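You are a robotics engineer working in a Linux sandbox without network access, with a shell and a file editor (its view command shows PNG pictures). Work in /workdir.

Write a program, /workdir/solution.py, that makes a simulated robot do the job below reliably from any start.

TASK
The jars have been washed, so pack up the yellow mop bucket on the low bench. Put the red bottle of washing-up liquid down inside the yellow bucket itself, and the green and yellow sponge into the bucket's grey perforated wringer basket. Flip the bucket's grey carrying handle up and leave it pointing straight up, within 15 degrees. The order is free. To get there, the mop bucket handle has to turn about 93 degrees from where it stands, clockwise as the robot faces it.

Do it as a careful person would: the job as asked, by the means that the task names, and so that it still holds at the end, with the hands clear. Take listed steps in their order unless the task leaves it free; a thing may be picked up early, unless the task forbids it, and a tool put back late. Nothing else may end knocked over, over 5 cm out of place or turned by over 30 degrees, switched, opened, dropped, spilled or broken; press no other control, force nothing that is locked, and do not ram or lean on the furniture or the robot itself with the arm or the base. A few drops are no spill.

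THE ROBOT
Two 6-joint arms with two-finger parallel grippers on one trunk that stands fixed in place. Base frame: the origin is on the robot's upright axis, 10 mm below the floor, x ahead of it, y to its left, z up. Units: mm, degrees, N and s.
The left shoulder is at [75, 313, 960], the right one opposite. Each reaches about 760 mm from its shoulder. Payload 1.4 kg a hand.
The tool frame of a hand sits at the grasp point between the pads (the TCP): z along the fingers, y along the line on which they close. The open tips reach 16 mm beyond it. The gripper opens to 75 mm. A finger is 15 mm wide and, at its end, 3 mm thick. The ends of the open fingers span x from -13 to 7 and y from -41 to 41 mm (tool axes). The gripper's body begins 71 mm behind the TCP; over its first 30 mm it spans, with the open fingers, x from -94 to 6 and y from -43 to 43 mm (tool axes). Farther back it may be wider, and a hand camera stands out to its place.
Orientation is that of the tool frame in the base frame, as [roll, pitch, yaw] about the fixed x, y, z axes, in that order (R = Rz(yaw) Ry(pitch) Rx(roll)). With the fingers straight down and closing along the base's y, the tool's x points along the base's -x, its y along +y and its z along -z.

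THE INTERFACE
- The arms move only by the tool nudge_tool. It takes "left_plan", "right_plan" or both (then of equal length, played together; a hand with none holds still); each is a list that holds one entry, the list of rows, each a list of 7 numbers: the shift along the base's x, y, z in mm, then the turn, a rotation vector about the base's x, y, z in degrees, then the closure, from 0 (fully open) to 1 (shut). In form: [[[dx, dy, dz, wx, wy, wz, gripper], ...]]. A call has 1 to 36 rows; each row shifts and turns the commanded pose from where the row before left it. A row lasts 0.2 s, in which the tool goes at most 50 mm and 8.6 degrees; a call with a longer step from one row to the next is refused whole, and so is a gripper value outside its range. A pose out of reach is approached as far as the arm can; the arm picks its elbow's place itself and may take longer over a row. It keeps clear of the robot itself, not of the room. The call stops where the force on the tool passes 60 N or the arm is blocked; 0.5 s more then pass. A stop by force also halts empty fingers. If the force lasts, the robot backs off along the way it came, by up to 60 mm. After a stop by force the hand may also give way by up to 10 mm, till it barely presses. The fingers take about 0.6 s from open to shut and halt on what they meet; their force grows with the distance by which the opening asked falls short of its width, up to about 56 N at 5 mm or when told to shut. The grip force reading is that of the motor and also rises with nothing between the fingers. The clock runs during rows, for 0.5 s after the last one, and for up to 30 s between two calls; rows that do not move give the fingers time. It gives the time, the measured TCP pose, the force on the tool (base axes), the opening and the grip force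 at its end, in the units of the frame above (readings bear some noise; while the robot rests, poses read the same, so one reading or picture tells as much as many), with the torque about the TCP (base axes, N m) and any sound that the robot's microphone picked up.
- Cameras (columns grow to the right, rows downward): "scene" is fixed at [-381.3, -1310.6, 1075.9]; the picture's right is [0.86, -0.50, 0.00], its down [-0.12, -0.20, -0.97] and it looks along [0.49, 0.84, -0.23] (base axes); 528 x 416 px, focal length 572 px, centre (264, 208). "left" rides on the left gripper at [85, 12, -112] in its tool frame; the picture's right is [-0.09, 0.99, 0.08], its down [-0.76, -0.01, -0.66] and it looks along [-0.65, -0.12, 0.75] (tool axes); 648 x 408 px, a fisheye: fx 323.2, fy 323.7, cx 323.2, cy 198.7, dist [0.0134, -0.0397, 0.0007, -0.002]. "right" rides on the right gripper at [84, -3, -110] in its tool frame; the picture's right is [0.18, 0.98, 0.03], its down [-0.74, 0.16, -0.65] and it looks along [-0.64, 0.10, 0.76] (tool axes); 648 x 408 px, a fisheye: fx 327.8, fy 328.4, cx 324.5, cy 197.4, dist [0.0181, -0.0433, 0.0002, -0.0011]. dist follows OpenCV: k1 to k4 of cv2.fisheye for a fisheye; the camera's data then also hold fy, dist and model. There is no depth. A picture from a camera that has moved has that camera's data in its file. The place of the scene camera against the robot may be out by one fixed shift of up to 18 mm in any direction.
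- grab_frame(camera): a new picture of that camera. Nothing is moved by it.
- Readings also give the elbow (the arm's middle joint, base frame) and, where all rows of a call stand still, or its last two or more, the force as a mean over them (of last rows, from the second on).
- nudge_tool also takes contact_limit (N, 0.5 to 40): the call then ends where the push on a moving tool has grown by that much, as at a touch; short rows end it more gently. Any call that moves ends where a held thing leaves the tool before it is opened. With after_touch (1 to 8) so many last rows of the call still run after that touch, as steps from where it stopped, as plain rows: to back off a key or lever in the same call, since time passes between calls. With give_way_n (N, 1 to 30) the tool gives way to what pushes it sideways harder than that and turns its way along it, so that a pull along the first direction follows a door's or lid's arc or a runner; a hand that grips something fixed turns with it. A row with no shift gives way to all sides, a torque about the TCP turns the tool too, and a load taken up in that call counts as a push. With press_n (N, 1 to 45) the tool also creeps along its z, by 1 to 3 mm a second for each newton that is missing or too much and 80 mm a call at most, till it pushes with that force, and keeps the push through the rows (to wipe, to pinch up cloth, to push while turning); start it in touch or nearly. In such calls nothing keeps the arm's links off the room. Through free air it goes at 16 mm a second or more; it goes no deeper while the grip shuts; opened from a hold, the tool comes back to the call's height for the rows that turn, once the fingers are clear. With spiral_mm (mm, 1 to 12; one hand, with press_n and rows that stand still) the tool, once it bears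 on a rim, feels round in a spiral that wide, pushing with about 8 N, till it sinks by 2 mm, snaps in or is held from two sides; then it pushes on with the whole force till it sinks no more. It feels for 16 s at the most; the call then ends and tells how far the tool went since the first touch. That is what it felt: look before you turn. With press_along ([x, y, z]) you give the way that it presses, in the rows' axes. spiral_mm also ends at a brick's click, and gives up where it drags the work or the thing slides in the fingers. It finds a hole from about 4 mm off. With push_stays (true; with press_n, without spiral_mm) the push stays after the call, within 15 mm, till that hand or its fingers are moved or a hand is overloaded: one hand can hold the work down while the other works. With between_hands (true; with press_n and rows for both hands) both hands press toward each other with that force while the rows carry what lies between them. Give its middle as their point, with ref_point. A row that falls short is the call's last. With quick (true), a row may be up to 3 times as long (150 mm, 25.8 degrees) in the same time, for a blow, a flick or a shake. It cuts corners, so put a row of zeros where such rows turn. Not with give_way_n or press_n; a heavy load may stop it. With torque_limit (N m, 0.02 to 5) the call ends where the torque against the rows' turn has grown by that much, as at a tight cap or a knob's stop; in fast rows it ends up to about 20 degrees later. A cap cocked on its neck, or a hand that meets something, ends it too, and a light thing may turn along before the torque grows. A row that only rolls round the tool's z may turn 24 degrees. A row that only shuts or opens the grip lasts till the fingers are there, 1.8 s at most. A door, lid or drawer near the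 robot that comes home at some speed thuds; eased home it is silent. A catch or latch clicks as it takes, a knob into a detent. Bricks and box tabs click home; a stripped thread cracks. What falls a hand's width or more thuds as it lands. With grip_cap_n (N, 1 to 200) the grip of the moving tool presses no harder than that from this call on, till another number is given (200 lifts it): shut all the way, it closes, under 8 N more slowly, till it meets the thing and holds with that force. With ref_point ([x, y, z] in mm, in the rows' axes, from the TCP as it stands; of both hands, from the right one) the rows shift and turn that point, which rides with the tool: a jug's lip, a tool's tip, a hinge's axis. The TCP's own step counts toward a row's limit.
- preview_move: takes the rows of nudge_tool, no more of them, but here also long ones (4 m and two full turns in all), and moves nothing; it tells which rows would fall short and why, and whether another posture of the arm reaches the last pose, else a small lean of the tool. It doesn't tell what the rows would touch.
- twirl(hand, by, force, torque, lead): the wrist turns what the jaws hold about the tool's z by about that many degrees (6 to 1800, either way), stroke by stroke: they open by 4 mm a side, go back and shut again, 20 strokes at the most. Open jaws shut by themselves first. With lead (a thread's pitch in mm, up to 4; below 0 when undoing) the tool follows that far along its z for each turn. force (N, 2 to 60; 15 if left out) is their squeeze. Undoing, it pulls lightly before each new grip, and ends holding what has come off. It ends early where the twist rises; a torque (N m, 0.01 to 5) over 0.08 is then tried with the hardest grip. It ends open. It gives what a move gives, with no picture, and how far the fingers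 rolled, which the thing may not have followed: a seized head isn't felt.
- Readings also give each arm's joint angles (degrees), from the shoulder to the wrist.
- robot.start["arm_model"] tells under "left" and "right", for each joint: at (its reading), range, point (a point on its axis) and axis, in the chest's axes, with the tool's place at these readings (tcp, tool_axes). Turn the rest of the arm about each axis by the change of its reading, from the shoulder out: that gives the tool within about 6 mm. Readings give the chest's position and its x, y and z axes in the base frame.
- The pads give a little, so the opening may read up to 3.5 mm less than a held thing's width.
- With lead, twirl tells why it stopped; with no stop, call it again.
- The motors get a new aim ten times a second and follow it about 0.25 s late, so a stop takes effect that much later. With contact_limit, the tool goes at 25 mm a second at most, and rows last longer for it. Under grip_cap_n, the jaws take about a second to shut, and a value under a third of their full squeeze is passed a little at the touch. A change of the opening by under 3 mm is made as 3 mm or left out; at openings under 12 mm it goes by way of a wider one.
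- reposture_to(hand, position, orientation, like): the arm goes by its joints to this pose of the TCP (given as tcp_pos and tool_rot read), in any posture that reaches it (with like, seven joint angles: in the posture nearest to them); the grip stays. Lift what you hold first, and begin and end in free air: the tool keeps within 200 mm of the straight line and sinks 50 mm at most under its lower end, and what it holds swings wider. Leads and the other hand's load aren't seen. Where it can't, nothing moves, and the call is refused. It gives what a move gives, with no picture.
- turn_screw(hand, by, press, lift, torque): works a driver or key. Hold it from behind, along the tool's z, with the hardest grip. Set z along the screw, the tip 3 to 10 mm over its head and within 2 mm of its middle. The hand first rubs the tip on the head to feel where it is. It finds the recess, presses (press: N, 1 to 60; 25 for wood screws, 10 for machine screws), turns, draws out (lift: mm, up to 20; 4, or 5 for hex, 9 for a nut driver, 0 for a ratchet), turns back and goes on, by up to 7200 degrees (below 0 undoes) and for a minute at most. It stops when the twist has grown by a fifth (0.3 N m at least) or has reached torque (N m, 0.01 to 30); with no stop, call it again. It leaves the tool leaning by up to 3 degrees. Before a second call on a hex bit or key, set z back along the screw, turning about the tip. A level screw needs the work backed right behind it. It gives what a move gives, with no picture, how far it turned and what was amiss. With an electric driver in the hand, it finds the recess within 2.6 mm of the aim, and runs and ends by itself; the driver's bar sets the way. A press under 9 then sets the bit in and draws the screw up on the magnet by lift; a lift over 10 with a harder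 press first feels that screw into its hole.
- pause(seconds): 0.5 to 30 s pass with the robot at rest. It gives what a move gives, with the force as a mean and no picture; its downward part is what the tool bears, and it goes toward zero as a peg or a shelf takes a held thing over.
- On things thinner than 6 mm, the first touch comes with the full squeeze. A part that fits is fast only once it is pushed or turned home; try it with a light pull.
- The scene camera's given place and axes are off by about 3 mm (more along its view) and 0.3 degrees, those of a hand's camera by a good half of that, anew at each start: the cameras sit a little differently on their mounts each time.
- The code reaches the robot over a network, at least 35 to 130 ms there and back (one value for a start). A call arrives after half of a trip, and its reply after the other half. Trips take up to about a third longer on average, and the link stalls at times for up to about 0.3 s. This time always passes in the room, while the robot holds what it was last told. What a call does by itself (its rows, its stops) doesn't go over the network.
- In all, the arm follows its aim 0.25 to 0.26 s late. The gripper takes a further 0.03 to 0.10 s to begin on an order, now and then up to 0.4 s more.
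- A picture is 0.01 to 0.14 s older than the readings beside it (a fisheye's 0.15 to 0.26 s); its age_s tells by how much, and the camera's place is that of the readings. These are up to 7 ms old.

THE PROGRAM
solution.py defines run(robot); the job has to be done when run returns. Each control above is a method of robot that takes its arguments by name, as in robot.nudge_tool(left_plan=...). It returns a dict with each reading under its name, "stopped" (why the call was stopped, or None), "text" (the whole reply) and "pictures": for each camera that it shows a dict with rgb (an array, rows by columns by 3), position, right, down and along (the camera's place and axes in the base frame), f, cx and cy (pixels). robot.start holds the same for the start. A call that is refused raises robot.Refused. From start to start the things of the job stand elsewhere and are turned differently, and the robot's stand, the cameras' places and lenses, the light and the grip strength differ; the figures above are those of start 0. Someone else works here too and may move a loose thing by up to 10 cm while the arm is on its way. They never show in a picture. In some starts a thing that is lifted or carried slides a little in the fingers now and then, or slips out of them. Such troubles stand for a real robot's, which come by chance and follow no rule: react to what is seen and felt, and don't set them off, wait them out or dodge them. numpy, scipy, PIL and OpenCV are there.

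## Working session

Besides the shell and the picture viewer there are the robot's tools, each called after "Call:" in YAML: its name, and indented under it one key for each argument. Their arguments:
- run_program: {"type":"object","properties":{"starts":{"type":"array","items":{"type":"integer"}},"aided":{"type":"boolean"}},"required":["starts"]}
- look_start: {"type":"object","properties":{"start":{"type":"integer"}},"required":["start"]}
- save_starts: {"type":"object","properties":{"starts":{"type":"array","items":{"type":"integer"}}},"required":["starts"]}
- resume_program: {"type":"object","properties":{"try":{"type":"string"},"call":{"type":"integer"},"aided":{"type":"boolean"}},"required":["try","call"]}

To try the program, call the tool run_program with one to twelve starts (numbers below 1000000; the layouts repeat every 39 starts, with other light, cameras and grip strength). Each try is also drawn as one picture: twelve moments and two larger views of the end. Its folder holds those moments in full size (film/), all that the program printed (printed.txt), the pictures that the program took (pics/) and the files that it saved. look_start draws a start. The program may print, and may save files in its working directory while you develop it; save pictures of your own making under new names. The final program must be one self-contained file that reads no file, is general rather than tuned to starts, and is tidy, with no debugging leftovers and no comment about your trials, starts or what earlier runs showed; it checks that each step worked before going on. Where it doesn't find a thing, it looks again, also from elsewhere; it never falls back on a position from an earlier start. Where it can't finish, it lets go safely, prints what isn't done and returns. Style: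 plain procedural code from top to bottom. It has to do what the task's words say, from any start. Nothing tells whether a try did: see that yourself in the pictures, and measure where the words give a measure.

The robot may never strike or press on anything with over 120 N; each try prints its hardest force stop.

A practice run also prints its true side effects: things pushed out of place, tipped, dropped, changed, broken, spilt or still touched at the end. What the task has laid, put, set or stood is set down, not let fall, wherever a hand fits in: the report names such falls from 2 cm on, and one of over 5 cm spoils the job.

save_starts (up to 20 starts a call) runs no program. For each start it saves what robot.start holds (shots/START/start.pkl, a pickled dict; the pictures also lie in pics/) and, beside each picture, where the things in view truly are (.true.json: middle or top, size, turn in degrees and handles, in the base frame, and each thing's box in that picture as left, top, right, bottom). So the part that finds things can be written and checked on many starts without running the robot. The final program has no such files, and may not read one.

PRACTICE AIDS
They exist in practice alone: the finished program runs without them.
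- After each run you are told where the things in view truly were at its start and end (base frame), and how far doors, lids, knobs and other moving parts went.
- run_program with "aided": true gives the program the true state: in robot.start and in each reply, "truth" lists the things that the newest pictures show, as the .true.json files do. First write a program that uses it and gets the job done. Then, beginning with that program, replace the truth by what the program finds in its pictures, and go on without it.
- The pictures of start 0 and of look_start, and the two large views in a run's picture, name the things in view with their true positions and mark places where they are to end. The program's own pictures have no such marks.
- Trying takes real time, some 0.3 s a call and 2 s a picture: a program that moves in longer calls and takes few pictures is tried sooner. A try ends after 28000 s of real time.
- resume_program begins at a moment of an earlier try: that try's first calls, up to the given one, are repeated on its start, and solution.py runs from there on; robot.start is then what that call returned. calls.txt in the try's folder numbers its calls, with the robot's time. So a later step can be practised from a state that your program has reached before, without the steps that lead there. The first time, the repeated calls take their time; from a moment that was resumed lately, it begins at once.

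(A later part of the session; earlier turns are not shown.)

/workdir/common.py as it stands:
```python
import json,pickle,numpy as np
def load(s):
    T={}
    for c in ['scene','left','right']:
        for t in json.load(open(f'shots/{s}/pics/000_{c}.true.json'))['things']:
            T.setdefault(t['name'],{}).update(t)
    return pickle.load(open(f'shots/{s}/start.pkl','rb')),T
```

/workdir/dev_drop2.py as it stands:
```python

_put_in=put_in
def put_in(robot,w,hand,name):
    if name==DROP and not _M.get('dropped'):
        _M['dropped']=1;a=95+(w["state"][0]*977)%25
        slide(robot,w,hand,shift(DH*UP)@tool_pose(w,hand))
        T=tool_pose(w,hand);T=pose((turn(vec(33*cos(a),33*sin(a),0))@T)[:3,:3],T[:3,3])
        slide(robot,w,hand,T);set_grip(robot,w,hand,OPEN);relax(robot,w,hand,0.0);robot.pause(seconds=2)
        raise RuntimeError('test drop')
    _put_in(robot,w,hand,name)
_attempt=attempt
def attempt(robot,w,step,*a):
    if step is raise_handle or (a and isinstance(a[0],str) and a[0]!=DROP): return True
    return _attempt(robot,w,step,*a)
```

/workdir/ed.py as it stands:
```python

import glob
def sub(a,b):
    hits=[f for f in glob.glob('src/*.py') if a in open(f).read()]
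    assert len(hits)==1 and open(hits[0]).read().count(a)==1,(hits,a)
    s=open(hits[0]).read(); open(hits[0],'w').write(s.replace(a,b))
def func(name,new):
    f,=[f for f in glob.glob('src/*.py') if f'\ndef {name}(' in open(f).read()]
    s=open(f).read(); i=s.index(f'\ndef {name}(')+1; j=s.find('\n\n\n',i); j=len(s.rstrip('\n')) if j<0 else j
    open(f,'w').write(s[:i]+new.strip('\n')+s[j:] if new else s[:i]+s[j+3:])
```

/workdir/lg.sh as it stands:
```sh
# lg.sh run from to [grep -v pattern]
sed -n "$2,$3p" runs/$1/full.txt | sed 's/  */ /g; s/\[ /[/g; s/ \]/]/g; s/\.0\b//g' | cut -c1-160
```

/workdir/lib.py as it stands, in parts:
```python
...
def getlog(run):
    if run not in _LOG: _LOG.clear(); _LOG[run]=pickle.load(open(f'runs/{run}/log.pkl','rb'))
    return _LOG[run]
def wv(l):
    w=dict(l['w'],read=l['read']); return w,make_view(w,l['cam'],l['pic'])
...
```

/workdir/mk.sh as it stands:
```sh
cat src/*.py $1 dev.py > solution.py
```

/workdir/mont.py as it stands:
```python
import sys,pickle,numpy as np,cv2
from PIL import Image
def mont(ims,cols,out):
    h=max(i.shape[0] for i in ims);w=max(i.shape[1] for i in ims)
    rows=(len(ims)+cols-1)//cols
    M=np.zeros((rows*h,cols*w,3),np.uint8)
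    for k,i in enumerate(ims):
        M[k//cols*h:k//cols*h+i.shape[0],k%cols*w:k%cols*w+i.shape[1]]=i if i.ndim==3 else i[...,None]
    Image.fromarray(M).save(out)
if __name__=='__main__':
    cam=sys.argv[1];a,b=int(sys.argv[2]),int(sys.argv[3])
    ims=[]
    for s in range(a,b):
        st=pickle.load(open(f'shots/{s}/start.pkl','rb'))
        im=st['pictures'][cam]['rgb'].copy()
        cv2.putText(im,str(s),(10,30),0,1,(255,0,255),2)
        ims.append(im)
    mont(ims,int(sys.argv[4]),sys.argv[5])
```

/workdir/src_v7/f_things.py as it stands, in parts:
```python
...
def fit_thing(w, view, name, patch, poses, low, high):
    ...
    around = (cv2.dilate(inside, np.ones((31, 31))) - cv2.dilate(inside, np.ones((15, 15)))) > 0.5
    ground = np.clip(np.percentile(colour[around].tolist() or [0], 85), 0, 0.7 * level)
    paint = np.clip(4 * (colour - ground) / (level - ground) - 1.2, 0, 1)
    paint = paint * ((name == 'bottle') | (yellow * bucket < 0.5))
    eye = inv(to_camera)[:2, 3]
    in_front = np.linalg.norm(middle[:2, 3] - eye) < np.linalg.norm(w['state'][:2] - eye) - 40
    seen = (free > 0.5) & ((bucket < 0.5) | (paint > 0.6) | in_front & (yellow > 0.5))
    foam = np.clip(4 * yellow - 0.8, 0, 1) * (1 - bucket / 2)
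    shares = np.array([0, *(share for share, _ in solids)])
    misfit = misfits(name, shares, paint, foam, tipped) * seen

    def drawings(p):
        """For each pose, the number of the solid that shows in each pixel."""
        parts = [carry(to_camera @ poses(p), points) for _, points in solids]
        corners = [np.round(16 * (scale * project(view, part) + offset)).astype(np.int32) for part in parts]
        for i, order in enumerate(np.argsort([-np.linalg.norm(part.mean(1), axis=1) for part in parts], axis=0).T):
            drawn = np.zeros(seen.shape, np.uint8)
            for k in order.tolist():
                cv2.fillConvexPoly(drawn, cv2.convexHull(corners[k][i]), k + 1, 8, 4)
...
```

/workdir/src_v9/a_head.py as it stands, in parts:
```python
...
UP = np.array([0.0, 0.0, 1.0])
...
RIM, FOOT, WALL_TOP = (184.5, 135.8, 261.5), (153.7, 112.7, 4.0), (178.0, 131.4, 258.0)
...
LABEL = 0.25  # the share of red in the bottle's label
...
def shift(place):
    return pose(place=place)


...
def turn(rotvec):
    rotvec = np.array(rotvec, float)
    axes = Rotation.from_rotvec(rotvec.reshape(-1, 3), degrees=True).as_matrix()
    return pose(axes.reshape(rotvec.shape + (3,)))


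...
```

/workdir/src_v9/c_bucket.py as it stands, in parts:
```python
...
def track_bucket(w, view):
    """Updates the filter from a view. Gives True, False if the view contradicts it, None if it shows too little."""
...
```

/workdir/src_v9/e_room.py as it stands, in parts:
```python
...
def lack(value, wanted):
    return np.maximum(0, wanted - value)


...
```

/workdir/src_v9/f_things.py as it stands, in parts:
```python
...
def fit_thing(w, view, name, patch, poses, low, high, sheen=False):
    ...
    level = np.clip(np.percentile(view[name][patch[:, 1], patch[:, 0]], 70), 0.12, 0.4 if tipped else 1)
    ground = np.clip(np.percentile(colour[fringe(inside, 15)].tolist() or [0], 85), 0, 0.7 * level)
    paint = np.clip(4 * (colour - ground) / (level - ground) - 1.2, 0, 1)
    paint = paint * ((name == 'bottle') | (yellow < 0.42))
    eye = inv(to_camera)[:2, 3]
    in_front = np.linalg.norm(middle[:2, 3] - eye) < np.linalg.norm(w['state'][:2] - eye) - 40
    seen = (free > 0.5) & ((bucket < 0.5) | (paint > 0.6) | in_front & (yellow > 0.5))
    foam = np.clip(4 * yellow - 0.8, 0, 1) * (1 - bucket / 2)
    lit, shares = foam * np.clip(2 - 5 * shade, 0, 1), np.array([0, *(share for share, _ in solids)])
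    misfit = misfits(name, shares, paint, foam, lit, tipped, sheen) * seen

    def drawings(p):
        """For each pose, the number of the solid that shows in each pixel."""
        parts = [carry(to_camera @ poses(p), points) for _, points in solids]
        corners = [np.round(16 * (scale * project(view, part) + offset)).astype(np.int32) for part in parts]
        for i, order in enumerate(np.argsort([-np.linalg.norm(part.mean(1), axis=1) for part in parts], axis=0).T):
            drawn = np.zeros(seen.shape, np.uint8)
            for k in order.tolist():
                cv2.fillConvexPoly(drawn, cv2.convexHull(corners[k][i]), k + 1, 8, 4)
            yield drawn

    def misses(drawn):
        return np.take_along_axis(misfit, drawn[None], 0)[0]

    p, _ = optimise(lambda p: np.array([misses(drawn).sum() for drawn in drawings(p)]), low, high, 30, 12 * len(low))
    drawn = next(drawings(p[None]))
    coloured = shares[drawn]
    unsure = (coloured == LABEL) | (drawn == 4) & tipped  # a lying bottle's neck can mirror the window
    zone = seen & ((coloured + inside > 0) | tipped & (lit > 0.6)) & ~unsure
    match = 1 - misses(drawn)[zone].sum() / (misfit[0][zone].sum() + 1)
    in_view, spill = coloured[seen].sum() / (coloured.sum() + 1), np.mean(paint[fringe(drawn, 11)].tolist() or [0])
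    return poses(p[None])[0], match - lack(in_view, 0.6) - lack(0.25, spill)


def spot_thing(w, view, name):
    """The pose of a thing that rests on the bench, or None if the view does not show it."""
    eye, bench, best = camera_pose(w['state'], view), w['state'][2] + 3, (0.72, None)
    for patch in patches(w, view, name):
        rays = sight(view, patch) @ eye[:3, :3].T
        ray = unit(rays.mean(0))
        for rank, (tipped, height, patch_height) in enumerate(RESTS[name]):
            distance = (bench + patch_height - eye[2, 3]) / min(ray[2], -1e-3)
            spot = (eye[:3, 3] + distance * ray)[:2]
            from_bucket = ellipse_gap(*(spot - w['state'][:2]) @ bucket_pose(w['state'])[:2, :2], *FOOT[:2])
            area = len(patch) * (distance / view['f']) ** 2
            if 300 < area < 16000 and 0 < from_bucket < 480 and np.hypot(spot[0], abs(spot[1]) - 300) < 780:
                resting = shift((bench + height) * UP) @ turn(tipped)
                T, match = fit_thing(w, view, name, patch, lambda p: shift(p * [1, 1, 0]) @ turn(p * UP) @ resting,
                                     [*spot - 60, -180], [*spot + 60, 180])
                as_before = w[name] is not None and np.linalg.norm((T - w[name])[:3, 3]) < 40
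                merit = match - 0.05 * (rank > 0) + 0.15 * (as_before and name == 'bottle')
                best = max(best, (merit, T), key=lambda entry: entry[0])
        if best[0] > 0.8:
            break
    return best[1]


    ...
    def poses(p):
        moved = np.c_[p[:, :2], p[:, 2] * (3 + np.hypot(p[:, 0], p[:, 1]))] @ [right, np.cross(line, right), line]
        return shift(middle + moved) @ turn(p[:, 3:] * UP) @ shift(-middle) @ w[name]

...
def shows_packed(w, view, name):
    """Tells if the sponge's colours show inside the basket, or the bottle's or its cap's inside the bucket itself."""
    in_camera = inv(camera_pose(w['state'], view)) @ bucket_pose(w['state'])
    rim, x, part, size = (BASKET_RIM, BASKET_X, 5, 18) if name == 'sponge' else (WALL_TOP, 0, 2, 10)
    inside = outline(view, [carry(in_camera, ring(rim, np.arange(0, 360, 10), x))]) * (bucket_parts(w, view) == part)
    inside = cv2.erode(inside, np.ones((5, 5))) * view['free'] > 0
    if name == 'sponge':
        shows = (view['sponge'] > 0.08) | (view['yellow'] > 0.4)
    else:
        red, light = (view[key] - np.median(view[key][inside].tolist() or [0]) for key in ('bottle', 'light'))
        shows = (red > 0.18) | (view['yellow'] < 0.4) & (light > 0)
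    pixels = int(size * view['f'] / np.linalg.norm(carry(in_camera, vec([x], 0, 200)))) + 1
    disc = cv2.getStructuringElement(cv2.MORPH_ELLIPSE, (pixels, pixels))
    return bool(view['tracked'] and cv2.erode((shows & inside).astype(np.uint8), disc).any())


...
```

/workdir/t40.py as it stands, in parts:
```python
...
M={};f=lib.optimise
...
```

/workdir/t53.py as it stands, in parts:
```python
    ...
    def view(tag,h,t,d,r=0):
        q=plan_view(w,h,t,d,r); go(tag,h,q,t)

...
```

```bash
cd /workdir && sh lg.sh 057_start7813 23 38 | sed 's/ B \[[^]]*\]//'
```

```text
[24 c58 t155] spot bottle left [-86.1 25.6 1.7] dyaw -6 tilt 90/90 0.71 [527, 60] 93
[24 c58 t155] standup left 623 [150. -45. -88. -20.] 448
[24 c58 t155] push left [-151. 283. 28.] 0 [-6.6 1.4 -6.7 0. 0.]
[24 c58 t155] standup left 130 [-17. -0. 95. 0.] 434
[24 c58 t155] push left [-207. 171. 28.] 0 [-8.7 9.2 -10.1 0. -0.]
[24 c58 t155] standup left 244 [8. 35. 93. 23.] 411
[24 c58 t155] push left [-151. 283. 28.] 0 [-6.6 1.4 -6.7 0. 0.]
[28 c65 t171] mv push l lag [-1. 0.7 -0.6] w 0 43.3 [527, 60] 93
[28 c66 t173] mv push l lag [2. 1.1 -1.1] w 0 43.3 [527, 60] 93
[28 c67 t175] mv push l lag [-1.3 0.3 -1.1] w 0 43.5 [527, 60] 93
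[28 c68 t177] mv push l lag [-0.9 0.7 -0.5] w 0 43.7 [527, 60] 93
[28 c69 t183] mv push l lag [0.3 0.9 0.8] w 0 43.4 [527, 60] 93
[28 c70 t184] mv push l lag [0.7 -0.2 0.8] w 0 43.8 [527, 60] 93
[28 c71 t190] fl push l lag [-2.8 2.1 -0.] w 0 43.4 [527, 60] 93
[31 c77 t204] spot bottle left [-85.3 21.9 1.9] dyaw -3 tilt 90/90 0.74 [527, 60] 93
[31 c77 t204] standup left 613 [152. -53. -84. -20.] 450
```

```bash
cd /workdir && export OMP_NUM_THREADS=1 OPENBLAS_NUM_THREADS=1 && cat > t89.py <<'E'
from lib import *
import lib
from multiprocessing import Pool
J=[]
for r in ('056_start2040','056_start7813','057_start7813','054_start7827','056_start2049'):
    for k,l in enumerate(getlog(r)):
        t=l['truth'].get('washing-up liquid')
        if 'find_thing' in l['tag'] and t and t['tilt']>45 and k<42: J.append((r,k,l))
ff=lib.fit_thing
def one(j):
    r,k,l=J[j];w,v=wv(l);track_bucket(w,v);M=[];c=np.array(l['truth']['washing-up liquid']['centre'])
    lib.fit_thing=lambda *a:(lambda r:(M.append(r),r)[1])(ff(*a))
    T=spot_thing(w,v,'bottle');e=lambda T:round(float(np.linalg.norm(T[:3,3]-c)))
    return r[2:],k,l['cam'][0],T is not None and e(T),[(e(T),round(float(m),2)) for T,m in M if m>.45]
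for x in Pool(2).map(one,range(len(J))): print(*x)
E
python t89.py 2>&1 | tail -30 > /tmp/a.txt; python - <<'E'
from ed import *
sub("[*spot - 60, -180], [*spot + 60, 180])","[*spot - slack, -180], [*spot + slack, 180])")
sub("""                resting = shift((bench + height) * UP) @ turn(tipped)
""","""                resting, slack = shift((bench + height) * UP) @ turn(tipped), 95 if name == 'bottle' and rank else 60
""")
sub("(WALL_TOP, 0, 2, 10)","(WALL_TOP, 0, 2, 12)")
sub("(view['yellow'] < 0.4) & (light > 0)","(view['yellow'] < 0.3) & (light > 0)")
E
python t89.py 2>&1 | tail -30 > /tmp/b.txt; paste -d'|' /tmp/a.txt <(cut -d' ' -f4- /tmp/b.txt) | cut -c1-170
```

```text
6_start2040 29 l False [(125, 0.65), (86, 0.67), (10, 0.51), (12, 0.72)]|False [(125, 0.65), (84, 0.66), (86, 0.63)]
6_start2040 30 l 10 [(125, 0.67), (106, 0.63), (126, 0.57), (104, 0.65), (10, 0.81)]|184 [(125, 0.67), (184, 0.84), (126, 0.57), (184, 0.74), (10, 0.8)]
6_start2040 31 l 10 [(120, 0.67), (78, 0.77), (92, 0.49), (10, 0.73)]|9 [(120, 0.67), (9, 0.76)]
6_start2040 35 l 8 [(99, 0.59), (8, 0.75)]|9 [(99, 0.59), (9, 0.75)]
6_start7813 20 l 11 [(90, 0.59), (11, 0.89)]|11 [(10, 0.73), (90, 0.59), (11, 0.88)]
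6_start7813 21 l 9 [(98, 0.69), (93, 0.73), (9, 0.96)]|9 [(9, 0.97)]
6_start7813 27 l 11 [(92, 0.81), (11, 0.98)]|10 [(92, 0.81), (10, 0.98)]
6_start7813 31 l 9 [(93, 0.65), (9, 0.96)]|10 [(93, 0.65), (10, 0.96)]
6_start7813 32 l 6 [(93, 0.63), (6, 0.97)]|6 [(93, 0.63), (6, 0.97)]
7_start7813 22 l 9 [(88, 0.51), (85, 0.53), (22, 0.8), (89, 0.5), (9, 0.82)]|9 [(180, 0.72), (21, 0.65), (18, 0.76), (89, 0.5), (9, 0.81)]
7_start7813 23 l 82 [(130, 0.72), (85, 0.82), (82, 0.85)]|15 [(130, 0.72), (15, 0.9)]
7_start7813 24 l 90 [(122, 0.52), (90, 0.69), (122, 0.62), (71, 0.55), (11, 0.84), (11, 0.71)]|11 [(122, 0.52), (176, 0.83), (122, 0.62), (13, 0.59), (11, 0.85), (9, 0.68
7_start7813 31 l 88 [(123, 0.52), (88, 0.74)]|174 [(123, 0.52), (174, 0.87)]
7_start7813 36 l 91 [(123, 0.53), (91, 0.73)]|9 [(123, 0.53), (184, 0.49), (11, 0.64), (12, 0.68), (9, 0.82)]
7_start7813 41 l 93 [(126, 0.57), (92, 0.67), (125, 0.64), (93, 0.77)]|10 [(126, 0.57), (175, 0.46), (125, 0.64), (10, 0.84), (15, 0.55)]
4_start7827 16 l 11 [(27, 0.49), (11, 0.92)]|10 [(10, 0.97)]
4_start7827 17 l 9 [(9, 0.95)]|10 [(10, 0.94)]
4_start7827 19 l 8 [(8, 0.9)]|8 [(8, 0.9)]
4_start7827 21 l 8 [(153, 0.49), (110, 0.73), (8, 0.91)]|8 [(153, 0.49), (8, 0.96)]
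4_start7827 23 l 8 [(8, 0.95)]|8 [(8, 0.93)]
4_start7827 25 l 8 [(110, 0.74), (8, 0.9)]|8 [(8, 0.96)]
4_start7827 28 r False []|False []
4_start7827 30 r False []|False []
4_start7827 31 r False [(94, 0.5), (89, 0.5)]|False [(92, 0.5), (93, 0.51)]
```

```bash
cd /workdir && export OMP_NUM_THREADS=1 OPENBLAS_NUM_THREADS=1 && python - <<'E'
from ed import *
func('misfits','''
def misfits(name, shares, paint, foam, shade, tipped, sheen):
    """How badly each pixel suits the background and each solid. Sheen can hide the sponge's green. That of a tipped
    sponge can look olive, and then only its deeper shade tells it from the foam. Which way round the bottle lies
    shows by its bright label."""
    misfit = (paint - shares[:, None, None]) ** 2
    if name == 'sponge':
        misfit[0] = np.maximum(misfit[0], 0.4 * foam ** 2)
        misfit[1] = (0.4 + 0.2 * paint) * (1 - foam) ** 2 + 0.05 * paint
        misfit[2] *= 0.15 - 0.12 * foam if tipped else 0.6 * foam + (1 - foam) * (1 - 0.88 * sheen)
        misfit[2] += 0.4 * foam * np.clip(2 - 5 * shade, 0, 1) * tipped
    else:
        misfit[2] += 0.4 * (1 - paint) * (shade > 0.1) * tipped
    return misfit
''')
sub("""    lit, shares = foam * np.clip(2 - 5 * shade, 0, 1), np.array([0, *(share for share, _ in solids)])
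    misfit = misfits(name, shares, paint, foam, lit, tipped, sheen) * seen
""","""    shares = np.array([0, *(share for share, _ in solids)])
    misfit = misfits(name, shares, paint, foam, shade, tipped, sheen) * seen
""")
sub("""    unsure = (coloured == LABEL) | (drawn == 4) & tipped  # a lying bottle's neck can mirror the window
    zone = seen & ((coloured + inside > 0) | tipped & (lit > 0.6)) & ~unsure
""","""    label, neck = coloured == LABEL, drawn == 4  # a lying bottle's neck can mirror the window
    unsure = label & (shade < 0.1) | neck if tipped else label
    zone = seen & ((coloured + inside > 0) | tipped & (foam * np.minimum(2 - 5 * shade, 1) > 0.6)) & ~unsure
""")
E
python t89.py 2>&1 | tail -30 | cut -c1-150; python t42.py bottle 2>&1 | tail -4 | cut -c1-200
```

```text
6_start2040 29 l False [(125, 0.65), (13, 0.47), (83, 0.58), (10, 0.58)]
6_start2040 30 l False [(125, 0.67), (126, 0.57), (17, 0.62), (10, 0.66)]
6_start2040 31 l 16 [(120, 0.67), (15, 0.67), (92, 0.49), (10, 0.63), (120, 0.66), (16, 0.7), (92, 0.61), (12, 0.66)]
6_start2040 35 l 8 [(99, 0.59), (8, 0.66), (99, 0.52), (9, 0.68), (8, 0.73)]
6_start7813 20 l 11 [(12, 0.69), (90, 0.59), (11, 0.85)]
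6_start7813 21 l 9 [(9, 0.94)]
6_start7813 27 l 11 [(92, 0.81), (11, 0.92)]
6_start7813 31 l 9 [(93, 0.65), (9, 0.9)]
6_start7813 32 l 6 [(93, 0.63), (6, 0.91)]
7_start7813 22 l False [(12, 0.56), (20, 0.49), (17, 0.6), (89, 0.5), (12, 0.71)]
7_start7813 23 l 14 [(130, 0.72), (82, 0.67), (14, 0.8)]
7_start7813 24 l False [(122, 0.52), (8, 0.53), (122, 0.62), (11, 0.49), (12, 0.71)]
7_start7813 31 l False [(123, 0.52), (122, 0.63), (13, 0.72), (13, 0.54)]
7_start7813 36 l False [(123, 0.53), (11, 0.55), (129, 0.65), (9, 0.68)]
7_start7813 41 l False [(126, 0.57), (125, 0.64), (11, 0.72), (129, 0.5)]
4_start7827 16 l 10 [(10, 0.94)]
4_start7827 17 l 11 [(11, 0.89)]
4_start7827 19 l 8 [(8, 0.85)]
4_start7827 21 l 8 [(153, 0.49), (8, 0.91)]
4_start7827 23 l 9 [(9, 0.87)]
4_start7827 25 l 9 [(9, 0.9)]
4_start7827 28 r False []
4_start7827 30 r False []
4_start7827 31 r False [(92, 0.5), (94, 0.51)]
lying 131 sd [ 8.92  3.95 15.17 12.81] max [56.09 16.   94.06 74.79] match [0.74 0.78 0.94] none [('026_32', 20, 0.38), ('029_32', 28, -9.0), ('029_32', 37, -9.0), ('029_32', 58, -9.0), ('029_32', 67,
near 53 sd [3.7  2.6  2.69 2.53] max [9.92 6.86 9.51 6.66] match [0.85 0.87 0.95] none []
refit 92 sd [6.81 8.65 4.23 3.23] max [23.14 42.29 11.84 11.  ] match [0.41 0.8  0.97] none [('026_14', 33, 0.26), ('026_32', 23, -2.52), ('026_32', 26, -1.69), ('026_32', 29, -1.19), ('026_32', 32, -
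[('029_32', 20, 0.92), ('029_32', 50, 0.93), ('029_32', 80, 0.93), ('029_32', 110, 0.94)]
```

```bash
cd /workdir && export OMP_NUM_THREADS=1 OPENBLAS_NUM_THREADS=1 && python - <<'E'
from ed import *
sub("""    label, neck = coloured == LABEL, drawn == 4  # a lying bottle's neck can mirror the window
    unsure = label & (shade < 0.1) | neck if tipped else label
""","""    unsure = (coloured == LABEL) | (drawn == 4) & tipped  # a lying bottle's neck can mirror the window
""")
sub("""    return poses(p[None])[0], match - lack(in_view, 0.6) - lack(0.25, spill)
""","""    dull_label = tipped * np.mean((shade > 0.1)[seen & (coloured == LABEL)].tolist() or [0])
    return poses(p[None])[0], match - lack(in_view, 0.6) - lack(0.25, spill) - lack(0.65, dull_label)
""")
E
python t89.py 2>&1 | tail -30 | cut -c1-110 | head -16; python t42.py bottle 2>&1 | tail -4 | cut -c1-110; python t77.py 0 2>&1 | tail -8 | cut -c1-140
```

```text
6_start2040 29 l False [(125, 0.65), (13, 0.52), (83, 0.63), (10, 0.71)]
6_start2040 30 l 10 [(125, 0.67), (126, 0.57), (17, 0.67), (10, 0.8)]
6_start2040 31 l 15 [(120, 0.67), (15, 0.72)]
6_start2040 35 l 8 [(99, 0.59), (8, 0.75)]
6_start7813 20 l 11 [(12, 0.71), (90, 0.59), (11, 0.89)]
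6_start7813 21 l 9 [(9, 0.96)]
6_start7813 27 l 11 [(92, 0.81), (11, 0.91)]
6_start7813 31 l 9 [(93, 0.65), (9, 0.96)]
6_start7813 32 l 6 [(93, 0.63), (6, 0.97)]
7_start7813 22 l 12 [(12, 0.64), (20, 0.63), (17, 0.72), (89, 0.5), (12, 0.83)]
7_start7813 23 l 14 [(130, 0.72), (82, 0.81), (14, 0.9)]
7_start7813 24 l 12 [(122, 0.52), (8, 0.64), (122, 0.62), (11, 0.58), (12, 0.85), (4, 0.49)]
7_start7813 31 l 13 [(123, 0.52), (122, 0.63), (13, 0.85), (13, 0.63)]
7_start7813 36 l 9 [(123, 0.53), (11, 0.64), (129, 0.7), (9, 0.81)]
7_start7813 41 l 11 [(126, 0.57), (125, 0.64), (11, 0.84), (129, 0.55)]
4_start7827 16 l 10 [(10, 0.97)]
lying 131 sd [ 8.92  3.95 15.17 12.81] max [56.09 16.   94.06 74.79] match [0.76 0.84 0.95] none [('026_32', 2
near 53 sd [3.7  2.6  2.69 2.53] max [9.92 6.86 9.51 6.66] match [0.85 0.87 0.95] none []
refit 91 sd [6.34 7.49 4.09 3.24] max [23.   41.63 11.84 11.  ] match [0.41 0.86 0.97] none [('026_14', 33, 0.
[('029_32', 20, 0.93), ('029_32', 50, 0.93), ('029_32', 80, 0.93), ('029_32', 110, 0.94)]
('up', 'far') 8 / 8 sd [2.7 3.3 2.6] match [0.92 0.93 0.95] margin [0.08 0.11]
('up', 'near') 88 / 88 sd [4.8 2.6 2.7] match [0.71 0.84 0.94] margin [0.11 0.32]
('up', 'refit') 88 / 88 sd [5.7 3.3 3.9] match [0.87 0.94 0.97] margin [0.87 0.94]
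```

```bash
cd /workdir && sh mk.sh && printf "\nDROP='bottle';DH=-30\n" >> solution.py && cat dev_drop2.py >> solution.py && python -c "import ast;ast.parse(open('solution.py').read())" && awk 'length>120' src/*.py; echo ok
```

```text
ok
```

Call:
run_program:
  starts: [2049,7813]
  aided: true

```text
start 2049: the program ran to its end; ended at 431 s after 171 calls; force stops 0; side effects: none; picture: runs/058_start2049/film.png
truly, at the start (base frame, mm): washing-up liquid middle [397.0, 406.0, 499.0], turned 65.0 degrees; mop bucket top [431.0, 176.0, 390.0], turned -16.0 degrees; sponge middle [558.0, -81.0, 403.0]; mop bucket top [580.0, 133.0, 543.0], turned -16.0 degrees; mop bucket handle middle [492.0, 62.0, 628.0], turned to 93.0 degrees (shut 93.0, open -93.0); mop bucket middle [518.0, 151.0, 531.0], turned -16.0 degrees
truly, at the end (base frame, mm): washing-up liquid middle [412.0, 188.0, 503.0], turned -121.0 degrees; mop bucket top [431.0, 171.0, 390.0], turned -15.0 degrees; sponge middle [558.0, -81.0, 403.0]; mop bucket top [580.0, 130.0, 543.0], turned -15.0 degrees; mop bucket handle middle [493.0, 58.0, 628.0], turned to 93.0 degrees (shut 93.0, open -93.0); jar lid middle [528.0, -507.0, 803.0], turned -107.0 degrees
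truly, parts that move: mop bucket handle turns from 93 (shut) to -93 (open) degrees: 93 at the start, 93 to 93 on the way, 93 at the end
Mishap: test drop
Done: the bucket is packed and its handle is up.

start 7813: the program ran to its end; ended at 237 s after 110 calls; force stops 0; side effects: none; picture: runs/058_start7813/film.png
truly, at the start (base frame, mm): washing-up liquid middle [429.0, 295.0, 497.0], turned 115.0 degrees; mop bucket top [434.0, 70.0, 389.0], turned 4.0 degrees; sponge middle [458.0, -137.0, 401.0]; mop bucket top [588.0, 80.0, 542.0], turned 4.0 degrees; mop bucket handle middle [530.0, -16.0, 626.0], turned to 93.0 degrees (shut 93.0, open -93.0); mop bucket middle [524.0, 76.0, 530.0], turned 4.0 degrees
truly, at the end (base frame, mm): washing-up liquid middle [433.0, 61.0, 501.0], turned 138.0 degrees; sponge middle [458.0, -137.0, 401.0]; mop bucket handle middle [530.0, -16.0, 626.0], turned to 93.0 degrees (shut 93.0, open -93.0); jar lid middle [648.0, -467.0, 802.0], turned -98.0 degrees
truly, parts that move: mop bucket handle turns from 93 (shut) to -93 (open) degrees: 93 at the start, 93 to 93 on the way, 93 at the end
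Mishap: stopped in row 17 (left hand): the held thing left the tool; the commanded pose is
Done: the bucket is packed and its handle is up.
```

```bash
cd /workdir && rm -rf src_v10 && cp -r src src_v10 && cat src/*.py > solution.py && python -c "import solution" && awk 'length>120' solution.py; wc -l solution.py
```

```text
1651 solution.py
```

Call:
run_program:
  starts: [7836,7837,7838,7839,7840,7841,7842,7843,7844,7845,7846,7847]

```text
start 7836: the program ran to its end; ended at 709 s after 255 calls; force stops 0; side effects: washing up liquid on the floor; picture: runs/059_start7836/film.png
truly, at the start (base frame, mm): washing-up liquid middle [398.0, 289.0, 488.0], turned -96.0 degrees; mop bucket top [606.0, 91.0, 379.0], turned -158.0 degrees; sponge middle [502.0, -172.0, 392.0]; mop bucket top [462.0, 33.0, 532.0], turned -158.0 degrees; mop bucket handle middle [487.0, 144.0, 617.0], turned to 93.0 degrees (shut 93.0, open -93.0)
truly, at the end (base frame, mm): washing-up liquid middle [236.0, 397.0, 17.0], turned -2.0 degrees; mop bucket top [606.0, 89.0, 379.0], turned -158.0 degrees; sponge middle [459.0, 27.0, 549.0]; mop bucket top [462.0, 32.0, 532.0], turned -158.0 degrees; mop bucket handle middle [522.0, 56.0, 714.0], turned to 0.1 degrees (shut 93.0, open -93.0); jar lid middle [590.0, -459.0, 792.0], turned -117.0 degrees
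truly, parts that move: mop bucket handle turns from 93 (shut) to -93 (open) degrees: 93 at the start, 0.1 to 93 on the way, 0.1 at the end
Mishap: stopped in row 8 (left hand): the held thing left the tool; the commanded pose is now the measured one
Mishap: stopped in row 18 (left hand): the held thing left the tool; the commanded pose is now the measured one
Mishap: the bottle is not to be seen on the bench
Mishap: the bottle is not to be seen on the bench
Mishap: the bottle is not to be seen on the bench
Mishap: the bottle is not to be seen on the bench
Mishap: the bottle is not to be seen on the bench
Not done: putting the bottle in.

start 7837: the program ran to its end; ended at 310 s after 130 calls; force stops 0; side effects: sponge was let fall 3 cm into its place; picture: runs/059_start7837/film.png
truly, at the start (base frame, mm): washing-up liquid middle [437.0, 335.0, 486.0], turned -76.0 degrees; sponge middle [463.0, -241.0, 389.0]; mop bucket top [620.0, 10.0, 530.0], turned -80.0 degrees; mop bucket handle middle [518.0, 59.0, 614.0], turned to 93.0 degrees (shut 93.0, open -93.0)
truly, at the end (base frame, mm): washing-up liquid middle [593.0, 164.0, 490.0], turned -147.0 degrees; sponge middle [621.0, 14.0, 546.0]; mop bucket top [620.0, 10.0, 530.0], turned -80.0 degrees; mop bucket handle middle [608.0, 74.0, 712.0], turned to 1.0 degrees (shut 93.0, open -93.0); jar lid middle [471.0, -554.0, 790.0], turned -111.0 degrees
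truly, parts that move: mop bucket handle turns from 93 (shut) to -93 (open) degrees: 93 at the start, 1 to 93 on the way, 1 at the end
Done: the bucket is packed and its handle is up.

start 7838: the program ran to its end; ended at 446 s after 185 calls; force stops 0; side effects: none; picture: runs/059_start7838/film.png
truly, at the start (base frame, mm): washing-up liquid middle [592.0, 350.0, 486.0], turned 26.0 degrees; sponge middle [443.0, -197.0, 389.0]; mop bucket top [633.0, 43.0, 530.0], turned 12.0 degrees; mop bucket handle middle [589.0, -61.0, 614.0], turned to 93.0 degrees (shut 93.0, open -93.0)
truly, at the end (base frame, mm): washing-up liquid middle [466.0, 11.0, 490.0], turned 37.0 degrees; sponge middle [631.0, 53.0, 549.0]; mop bucket top [630.0, 40.0, 530.0], turned 9.0 degrees; mop bucket handle middle [566.0, 27.0, 712.0], turned to 2.1 degrees (shut 93.0, open -93.0); jar lid middle [458.0, -531.0, 790.0], turned -68.0 degrees
truly, parts that move: mop bucket handle turns from 93 (shut) to -93 (open) degrees: 93 at the start, 2.1 to 93 on the way, 2.1 at the end
Done: the bucket is packed and its handle is up.

start 7839: the program ran to its end; ended at 656 s after 234 calls; force stops 0; side effects: mop bucket was pushed out of place; picture: runs/059_start7839/film.png
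truly, at the start (base frame, mm): washing-up liquid middle [571.0, 323.0, 505.0], turned 63.0 degrees; mop bucket top [722.0, 27.0, 397.0], turned 164.0 degrees; sponge middle [573.0, -179.0, 409.0]; mop bucket top [573.0, 71.0, 550.0], turned 164.0 degrees; mop bucket handle middle [661.0, 142.0, 634.0], turned to 93.0 degrees (shut 93.0, open -93.0)
truly, at the end (base frame, mm): washing-up liquid middle [563.0, 321.0, 505.0], turned 63.0 degrees; mop bucket top [745.0, -15.0, 397.0], turned 168.0 degrees; sponge middle [591.0, 31.0, 582.0]; mop bucket handle middle [657.0, 5.0, 731.0], turned to 0.0 degrees (shut 93.0, open -93.0); jar lid middle [512.0, -636.0, 810.0], turned -102.0 degrees
truly, parts that move: mop bucket handle turns from 93 (shut) to -93 (open) degrees: 93 at the start, 0 to 93 on the way, 0 at the end
Mishap: the place for the bottle is out of reach
Mishap: the place for the bottle is out of reach
Mishap: the place for the bottle is out of reach
Mishap: the place for the bottle is out of reach
Mishap: the place for the bottle is out of reach
Mishap: the fingers did not get round the sponge
Not done: putting the bottle in.

start 7840: the program ran to its end; ended at 581 s after 240 calls; force stops 0; side effects: none; picture: runs/059_start7840/film.png
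truly, at the start (base frame, mm): washing-up liquid middle [491.0, 268.0, 489.0], turned -114.0 degrees; mop bucket top [663.0, 34.0, 381.0], turned -178.0 degrees; sponge middle [371.0, -186.0, 393.0]; mop bucket top [508.0, 29.0, 534.0], turned -178.0 degrees; mop bucket handle middle [570.0, 124.0, 618.0], turned to 93.0 degrees (shut 93.0, open -93.0)
truly, at the end (base frame, mm): washing-up liquid middle [673.0, 67.0, 493.0], turned -51.0 degrees; mop bucket top [654.0, 37.0, 381.0], turned -171.0 degrees; sponge middle [496.0, 7.0, 550.0]; mop bucket top [501.0, 12.0, 534.0], turned -171.0 degrees; mop bucket handle middle [565.0, 24.0, 715.0], turned to 1.1 degrees (shut 93.0, open -93.0); jar lid middle [532.0, -499.0, 794.0], turned -104.0 degrees
truly, parts that move: mop bucket handle turns from 93 (shut) to -93 (open) degrees: 93 at the start, 1.1 to 93 on the way, 1.1 at the end
Mishap: stopped in row 10 (left hand): the held thing left the tool; the commanded pose is now the measured one
Done: the bucket is packed and its handle is up.

start 7841: the program ran to its end; ended at 431 s after 174 calls; force stops 0; side effects: sponge was let fall 3 cm into its place; picture: runs/059_start7841/film.png
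truly, at the start (base frame, mm): washing-up liquid middle [579.0, 343.0, 493.0], turned -93.0 degrees; mop bucket top [466.0, 110.0, 384.0], turned 0.0 degrees; sponge middle [392.0, -195.0, 397.0]; mop bucket top [621.0, 111.0, 537.0], turned 0.0 degrees; mop bucket handle middle [557.0, 18.0, 622.0], turned to 93.0 degrees (shut 93.0, open -93.0)
truly, at the end (base frame, mm): washing-up liquid middle [434.0, 105.0, 497.0], turned -85.0 degrees; sponge middle [610.0, 102.0, 554.0]; mop bucket top [608.0, 98.0, 537.0], turned -3.0 degrees; mop bucket handle middle [543.0, 100.0, 719.0], turned to 0.5 degrees (shut 93.0, open -93.0); jar lid middle [475.0, -542.0, 797.0], turned -88.0 degrees
truly, parts that move: mop bucket handle turns from 93 (shut) to -93 (open) degrees: 93 at the start, 0.5 to 93 on the way, 0.5 at the end
Done: the bucket is packed and its handle is up.

start 7842: the program ran to its end; ended at 361 s after 138 calls; force stops 0; side effects: none; picture: runs/059_start7842/film.png
truly, at the start (base frame, mm): washing-up liquid middle [523.0, 327.0, 494.0], turned -39.0 degrees; mop bucket top [608.0, 108.0, 385.0], turned -165.0 degrees; sponge middle [491.0, -197.0, 398.0]; mop bucket top [458.0, 68.0, 538.0], turned -165.0 degrees; mop bucket handle middle [497.0, 175.0, 623.0], turned to 93.0 degrees (shut 93.0, open -93.0)
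truly, at the end (base frame, mm): washing-up liquid middle [610.0, 142.0, 498.0], turned -42.0 degrees; mop bucket top [608.0, 108.0, 385.0], turned -165.0 degrees; sponge middle [457.0, 64.0, 555.0]; mop bucket top [458.0, 68.0, 538.0], turned -165.0 degrees; mop bucket handle middle [520.0, 87.0, 720.0], turned to 1.1 degrees (shut 93.0, open -93.0); jar lid middle [469.0, -541.0, 798.0], turned -83.0 degrees
truly, parts that move: mop bucket handle turns from 93 (shut) to -93 (open) degrees: 93 at the start, 1.1 to 93 on the way, 1.1 at the end
Done: the bucket is packed and its handle is up.

start 7843: the program ran to its end; ended at 482 s after 208 calls; force stops 0; side effects: none; picture: runs/059_start7843/film.png
truly, at the start (base frame, mm): washing-up liquid middle [400.0, 406.0, 492.0], turned 160.0 degrees; sponge middle [395.0, -232.0, 396.0]; mop bucket top [464.0, 56.0, 536.0], turned 170.0 degrees; mop bucket handle middle [543.0, 136.0, 621.0], turned to 93.0 degrees (shut 93.0, open -93.0)
truly, at the end (base frame, mm): washing-up liquid middle [622.0, 38.0, 496.0], turned 97.0 degrees; sponge middle [445.0, 63.0, 553.0]; mop bucket top [450.0, 62.0, 536.0], turned 166.0 degrees; mop bucket handle middle [513.0, 47.0, 718.0], turned to 0.7 degrees (shut 93.0, open -93.0); jar lid middle [586.0, -521.0, 796.0], turned -37.0 degrees
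truly, parts that move: mop bucket handle turns from 93 (shut) to -93 (open) degrees: 93 at the start, 0.7 to 93 on the way, 0.7 at the end
Done: the bucket is packed and its handle is up.

start 7844: the program ran to its end; ended at 607 s after 230 calls; force stops 0; side effects: none; picture: runs/059_start7844/film.png
truly, at the start (base frame, mm): washing-up liquid middle [543.0, 451.0, 492.0], turned -91.0 degrees; mop bucket top [662.0, 254.0, 384.0], turned -178.0 degrees; sponge middle [495.0, -161.0, 396.0]; mop bucket top [507.0, 248.0, 537.0], turned -178.0 degrees; mop bucket handle middle [568.0, 343.0, 621.0], turned to 93.0 degrees (shut 93.0, open -93.0)
truly, at the end (base frame, mm): washing-up liquid middle [692.0, 259.0, 496.0], turned -60.0 degrees; mop bucket top [666.0, 255.0, 384.0], turned -179.0 degrees; sponge middle [510.0, 257.0, 553.0]; mop bucket top [511.0, 253.0, 537.0], turned -179.0 degrees; mop bucket handle middle [576.0, 257.0, 719.0], turned to 2.1 degrees (shut 93.0, open -93.0); jar lid middle [587.0, -513.0, 797.0], turned -65.0 degrees
truly, parts that move: mop bucket handle turns from 93 (shut) to -93 (open) degrees: 93 at the start, 2.1 to 93 on the way, 2.1 at the end
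Mishap: stopped in row 10 (left hand): the held thing left the tool; the commanded pose is now the measured one
Done: the bucket is packed and its handle is up.

start 7845: the program ran to its end; ended at 483 s after 185 calls; force stops 0; side effects: none; picture: runs/059_start7845/film.png
truly, at the start (base frame, mm): washing-up liquid middle [537.0, 410.0, 497.0], turned 159.0 degrees; mop bucket top [422.0, 199.0, 388.0], turned 2.0 degrees; sponge middle [461.0, -54.0, 401.0]; mop bucket top [577.0, 204.0, 541.0], turned 2.0 degrees; mop bucket handle middle [515.0, 109.0, 626.0], turned to 93.0 degrees (shut 93.0, open -93.0)
truly, at the end (base frame, mm): washing-up liquid middle [388.0, 207.0, 501.0], turned 76.0 degrees; sponge middle [571.0, 188.0, 558.0]; mop bucket top [568.0, 191.0, 541.0], turned -3.0 degrees; mop bucket handle middle [503.0, 195.0, 723.0], turned to -0.1 degrees (shut 93.0, open -93.0)
truly, parts that move: mop bucket handle turns from 93 (shut) to -93 (open) degrees: 93 at the start, -0.1 to 93 on the way, -0.1 at the end
Done: the bucket is packed and its handle is up.

start 7846: the program ran to its end; ended at 293 s after 129 calls; force stops 0; side effects: none; picture: runs/059_start7846/film.png
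truly, at the start (base frame, mm): washing-up liquid middle [324.0, 405.0, 494.0], turned 86.0 degrees; mop bucket top [410.0, 97.0, 386.0], turned 23.0 degrees; sponge middle [423.0, -121.0, 398.0]; mop bucket top [553.0, 159.0, 539.0], turned 23.0 degrees; mop bucket handle middle [530.0, 48.0, 623.0], turned to 93.0 degrees (shut 93.0, open -93.0); mop bucket middle [493.0, 133.0, 527.0], turned 23.0 degrees
truly, at the end (base frame, mm): washing-up liquid middle [420.0, 81.0, 498.0], turned 158.0 degrees; mop bucket top [411.0, 98.0, 386.0], turned 24.0 degrees; sponge middle [553.0, 166.0, 555.0]; mop bucket top [553.0, 162.0, 539.0], turned 24.0 degrees; mop bucket handle middle [493.0, 135.0, 720.0], turned to -0.1 degrees (shut 93.0, open -93.0); jar lid middle [527.0, -487.0, 799.0], turned -52.0 degrees
truly, parts that move: mop bucket handle turns from 93 (shut) to -93 (open) degrees: 93 at the start, -0.1 to 93 on the way, -0.1 at the end
Done: the bucket is packed and its handle is up.

start 7847: the program ran to its end; ended at 282 s after 128 calls; force stops 0; side effects: none; picture: runs/059_start7847/film.png
truly, at the start (base frame, mm): washing-up liquid middle [466.0, 292.0, 488.0], turned -34.0 degrees; mop bucket top [411.0, -10.0, 379.0], turned -7.0 degrees; sponge middle [534.0, -306.0, 391.0]; mop bucket top [565.0, -30.0, 532.0], turned -7.0 degrees; mop bucket handle middle [489.0, -114.0, 616.0], turned to 93.0 degrees (shut 93.0, open -93.0); jar lid middle [456.0, -607.0, 792.0], turned -90.0 degrees
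truly, at the end (base frame, mm): washing-up liquid middle [392.0, 12.0, 492.0], turned -113.0 degrees; sponge middle [559.0, -28.0, 548.0]; mop bucket top [564.0, -29.0, 532.0], turned -8.0 degrees; mop bucket handle middle [500.0, -20.0, 714.0], turned to -0.7 degrees (shut 93.0, open -93.0); jar lid middle [456.0, -607.0, 792.0], turned -90.0 degrees
truly, parts that move: mop bucket handle turns from 93 (shut) to -93 (open) degrees: 93 at the start, -0.7 to 93 on the way, -0.7 at the end
Done: the bucket is packed and its handle is up.
```

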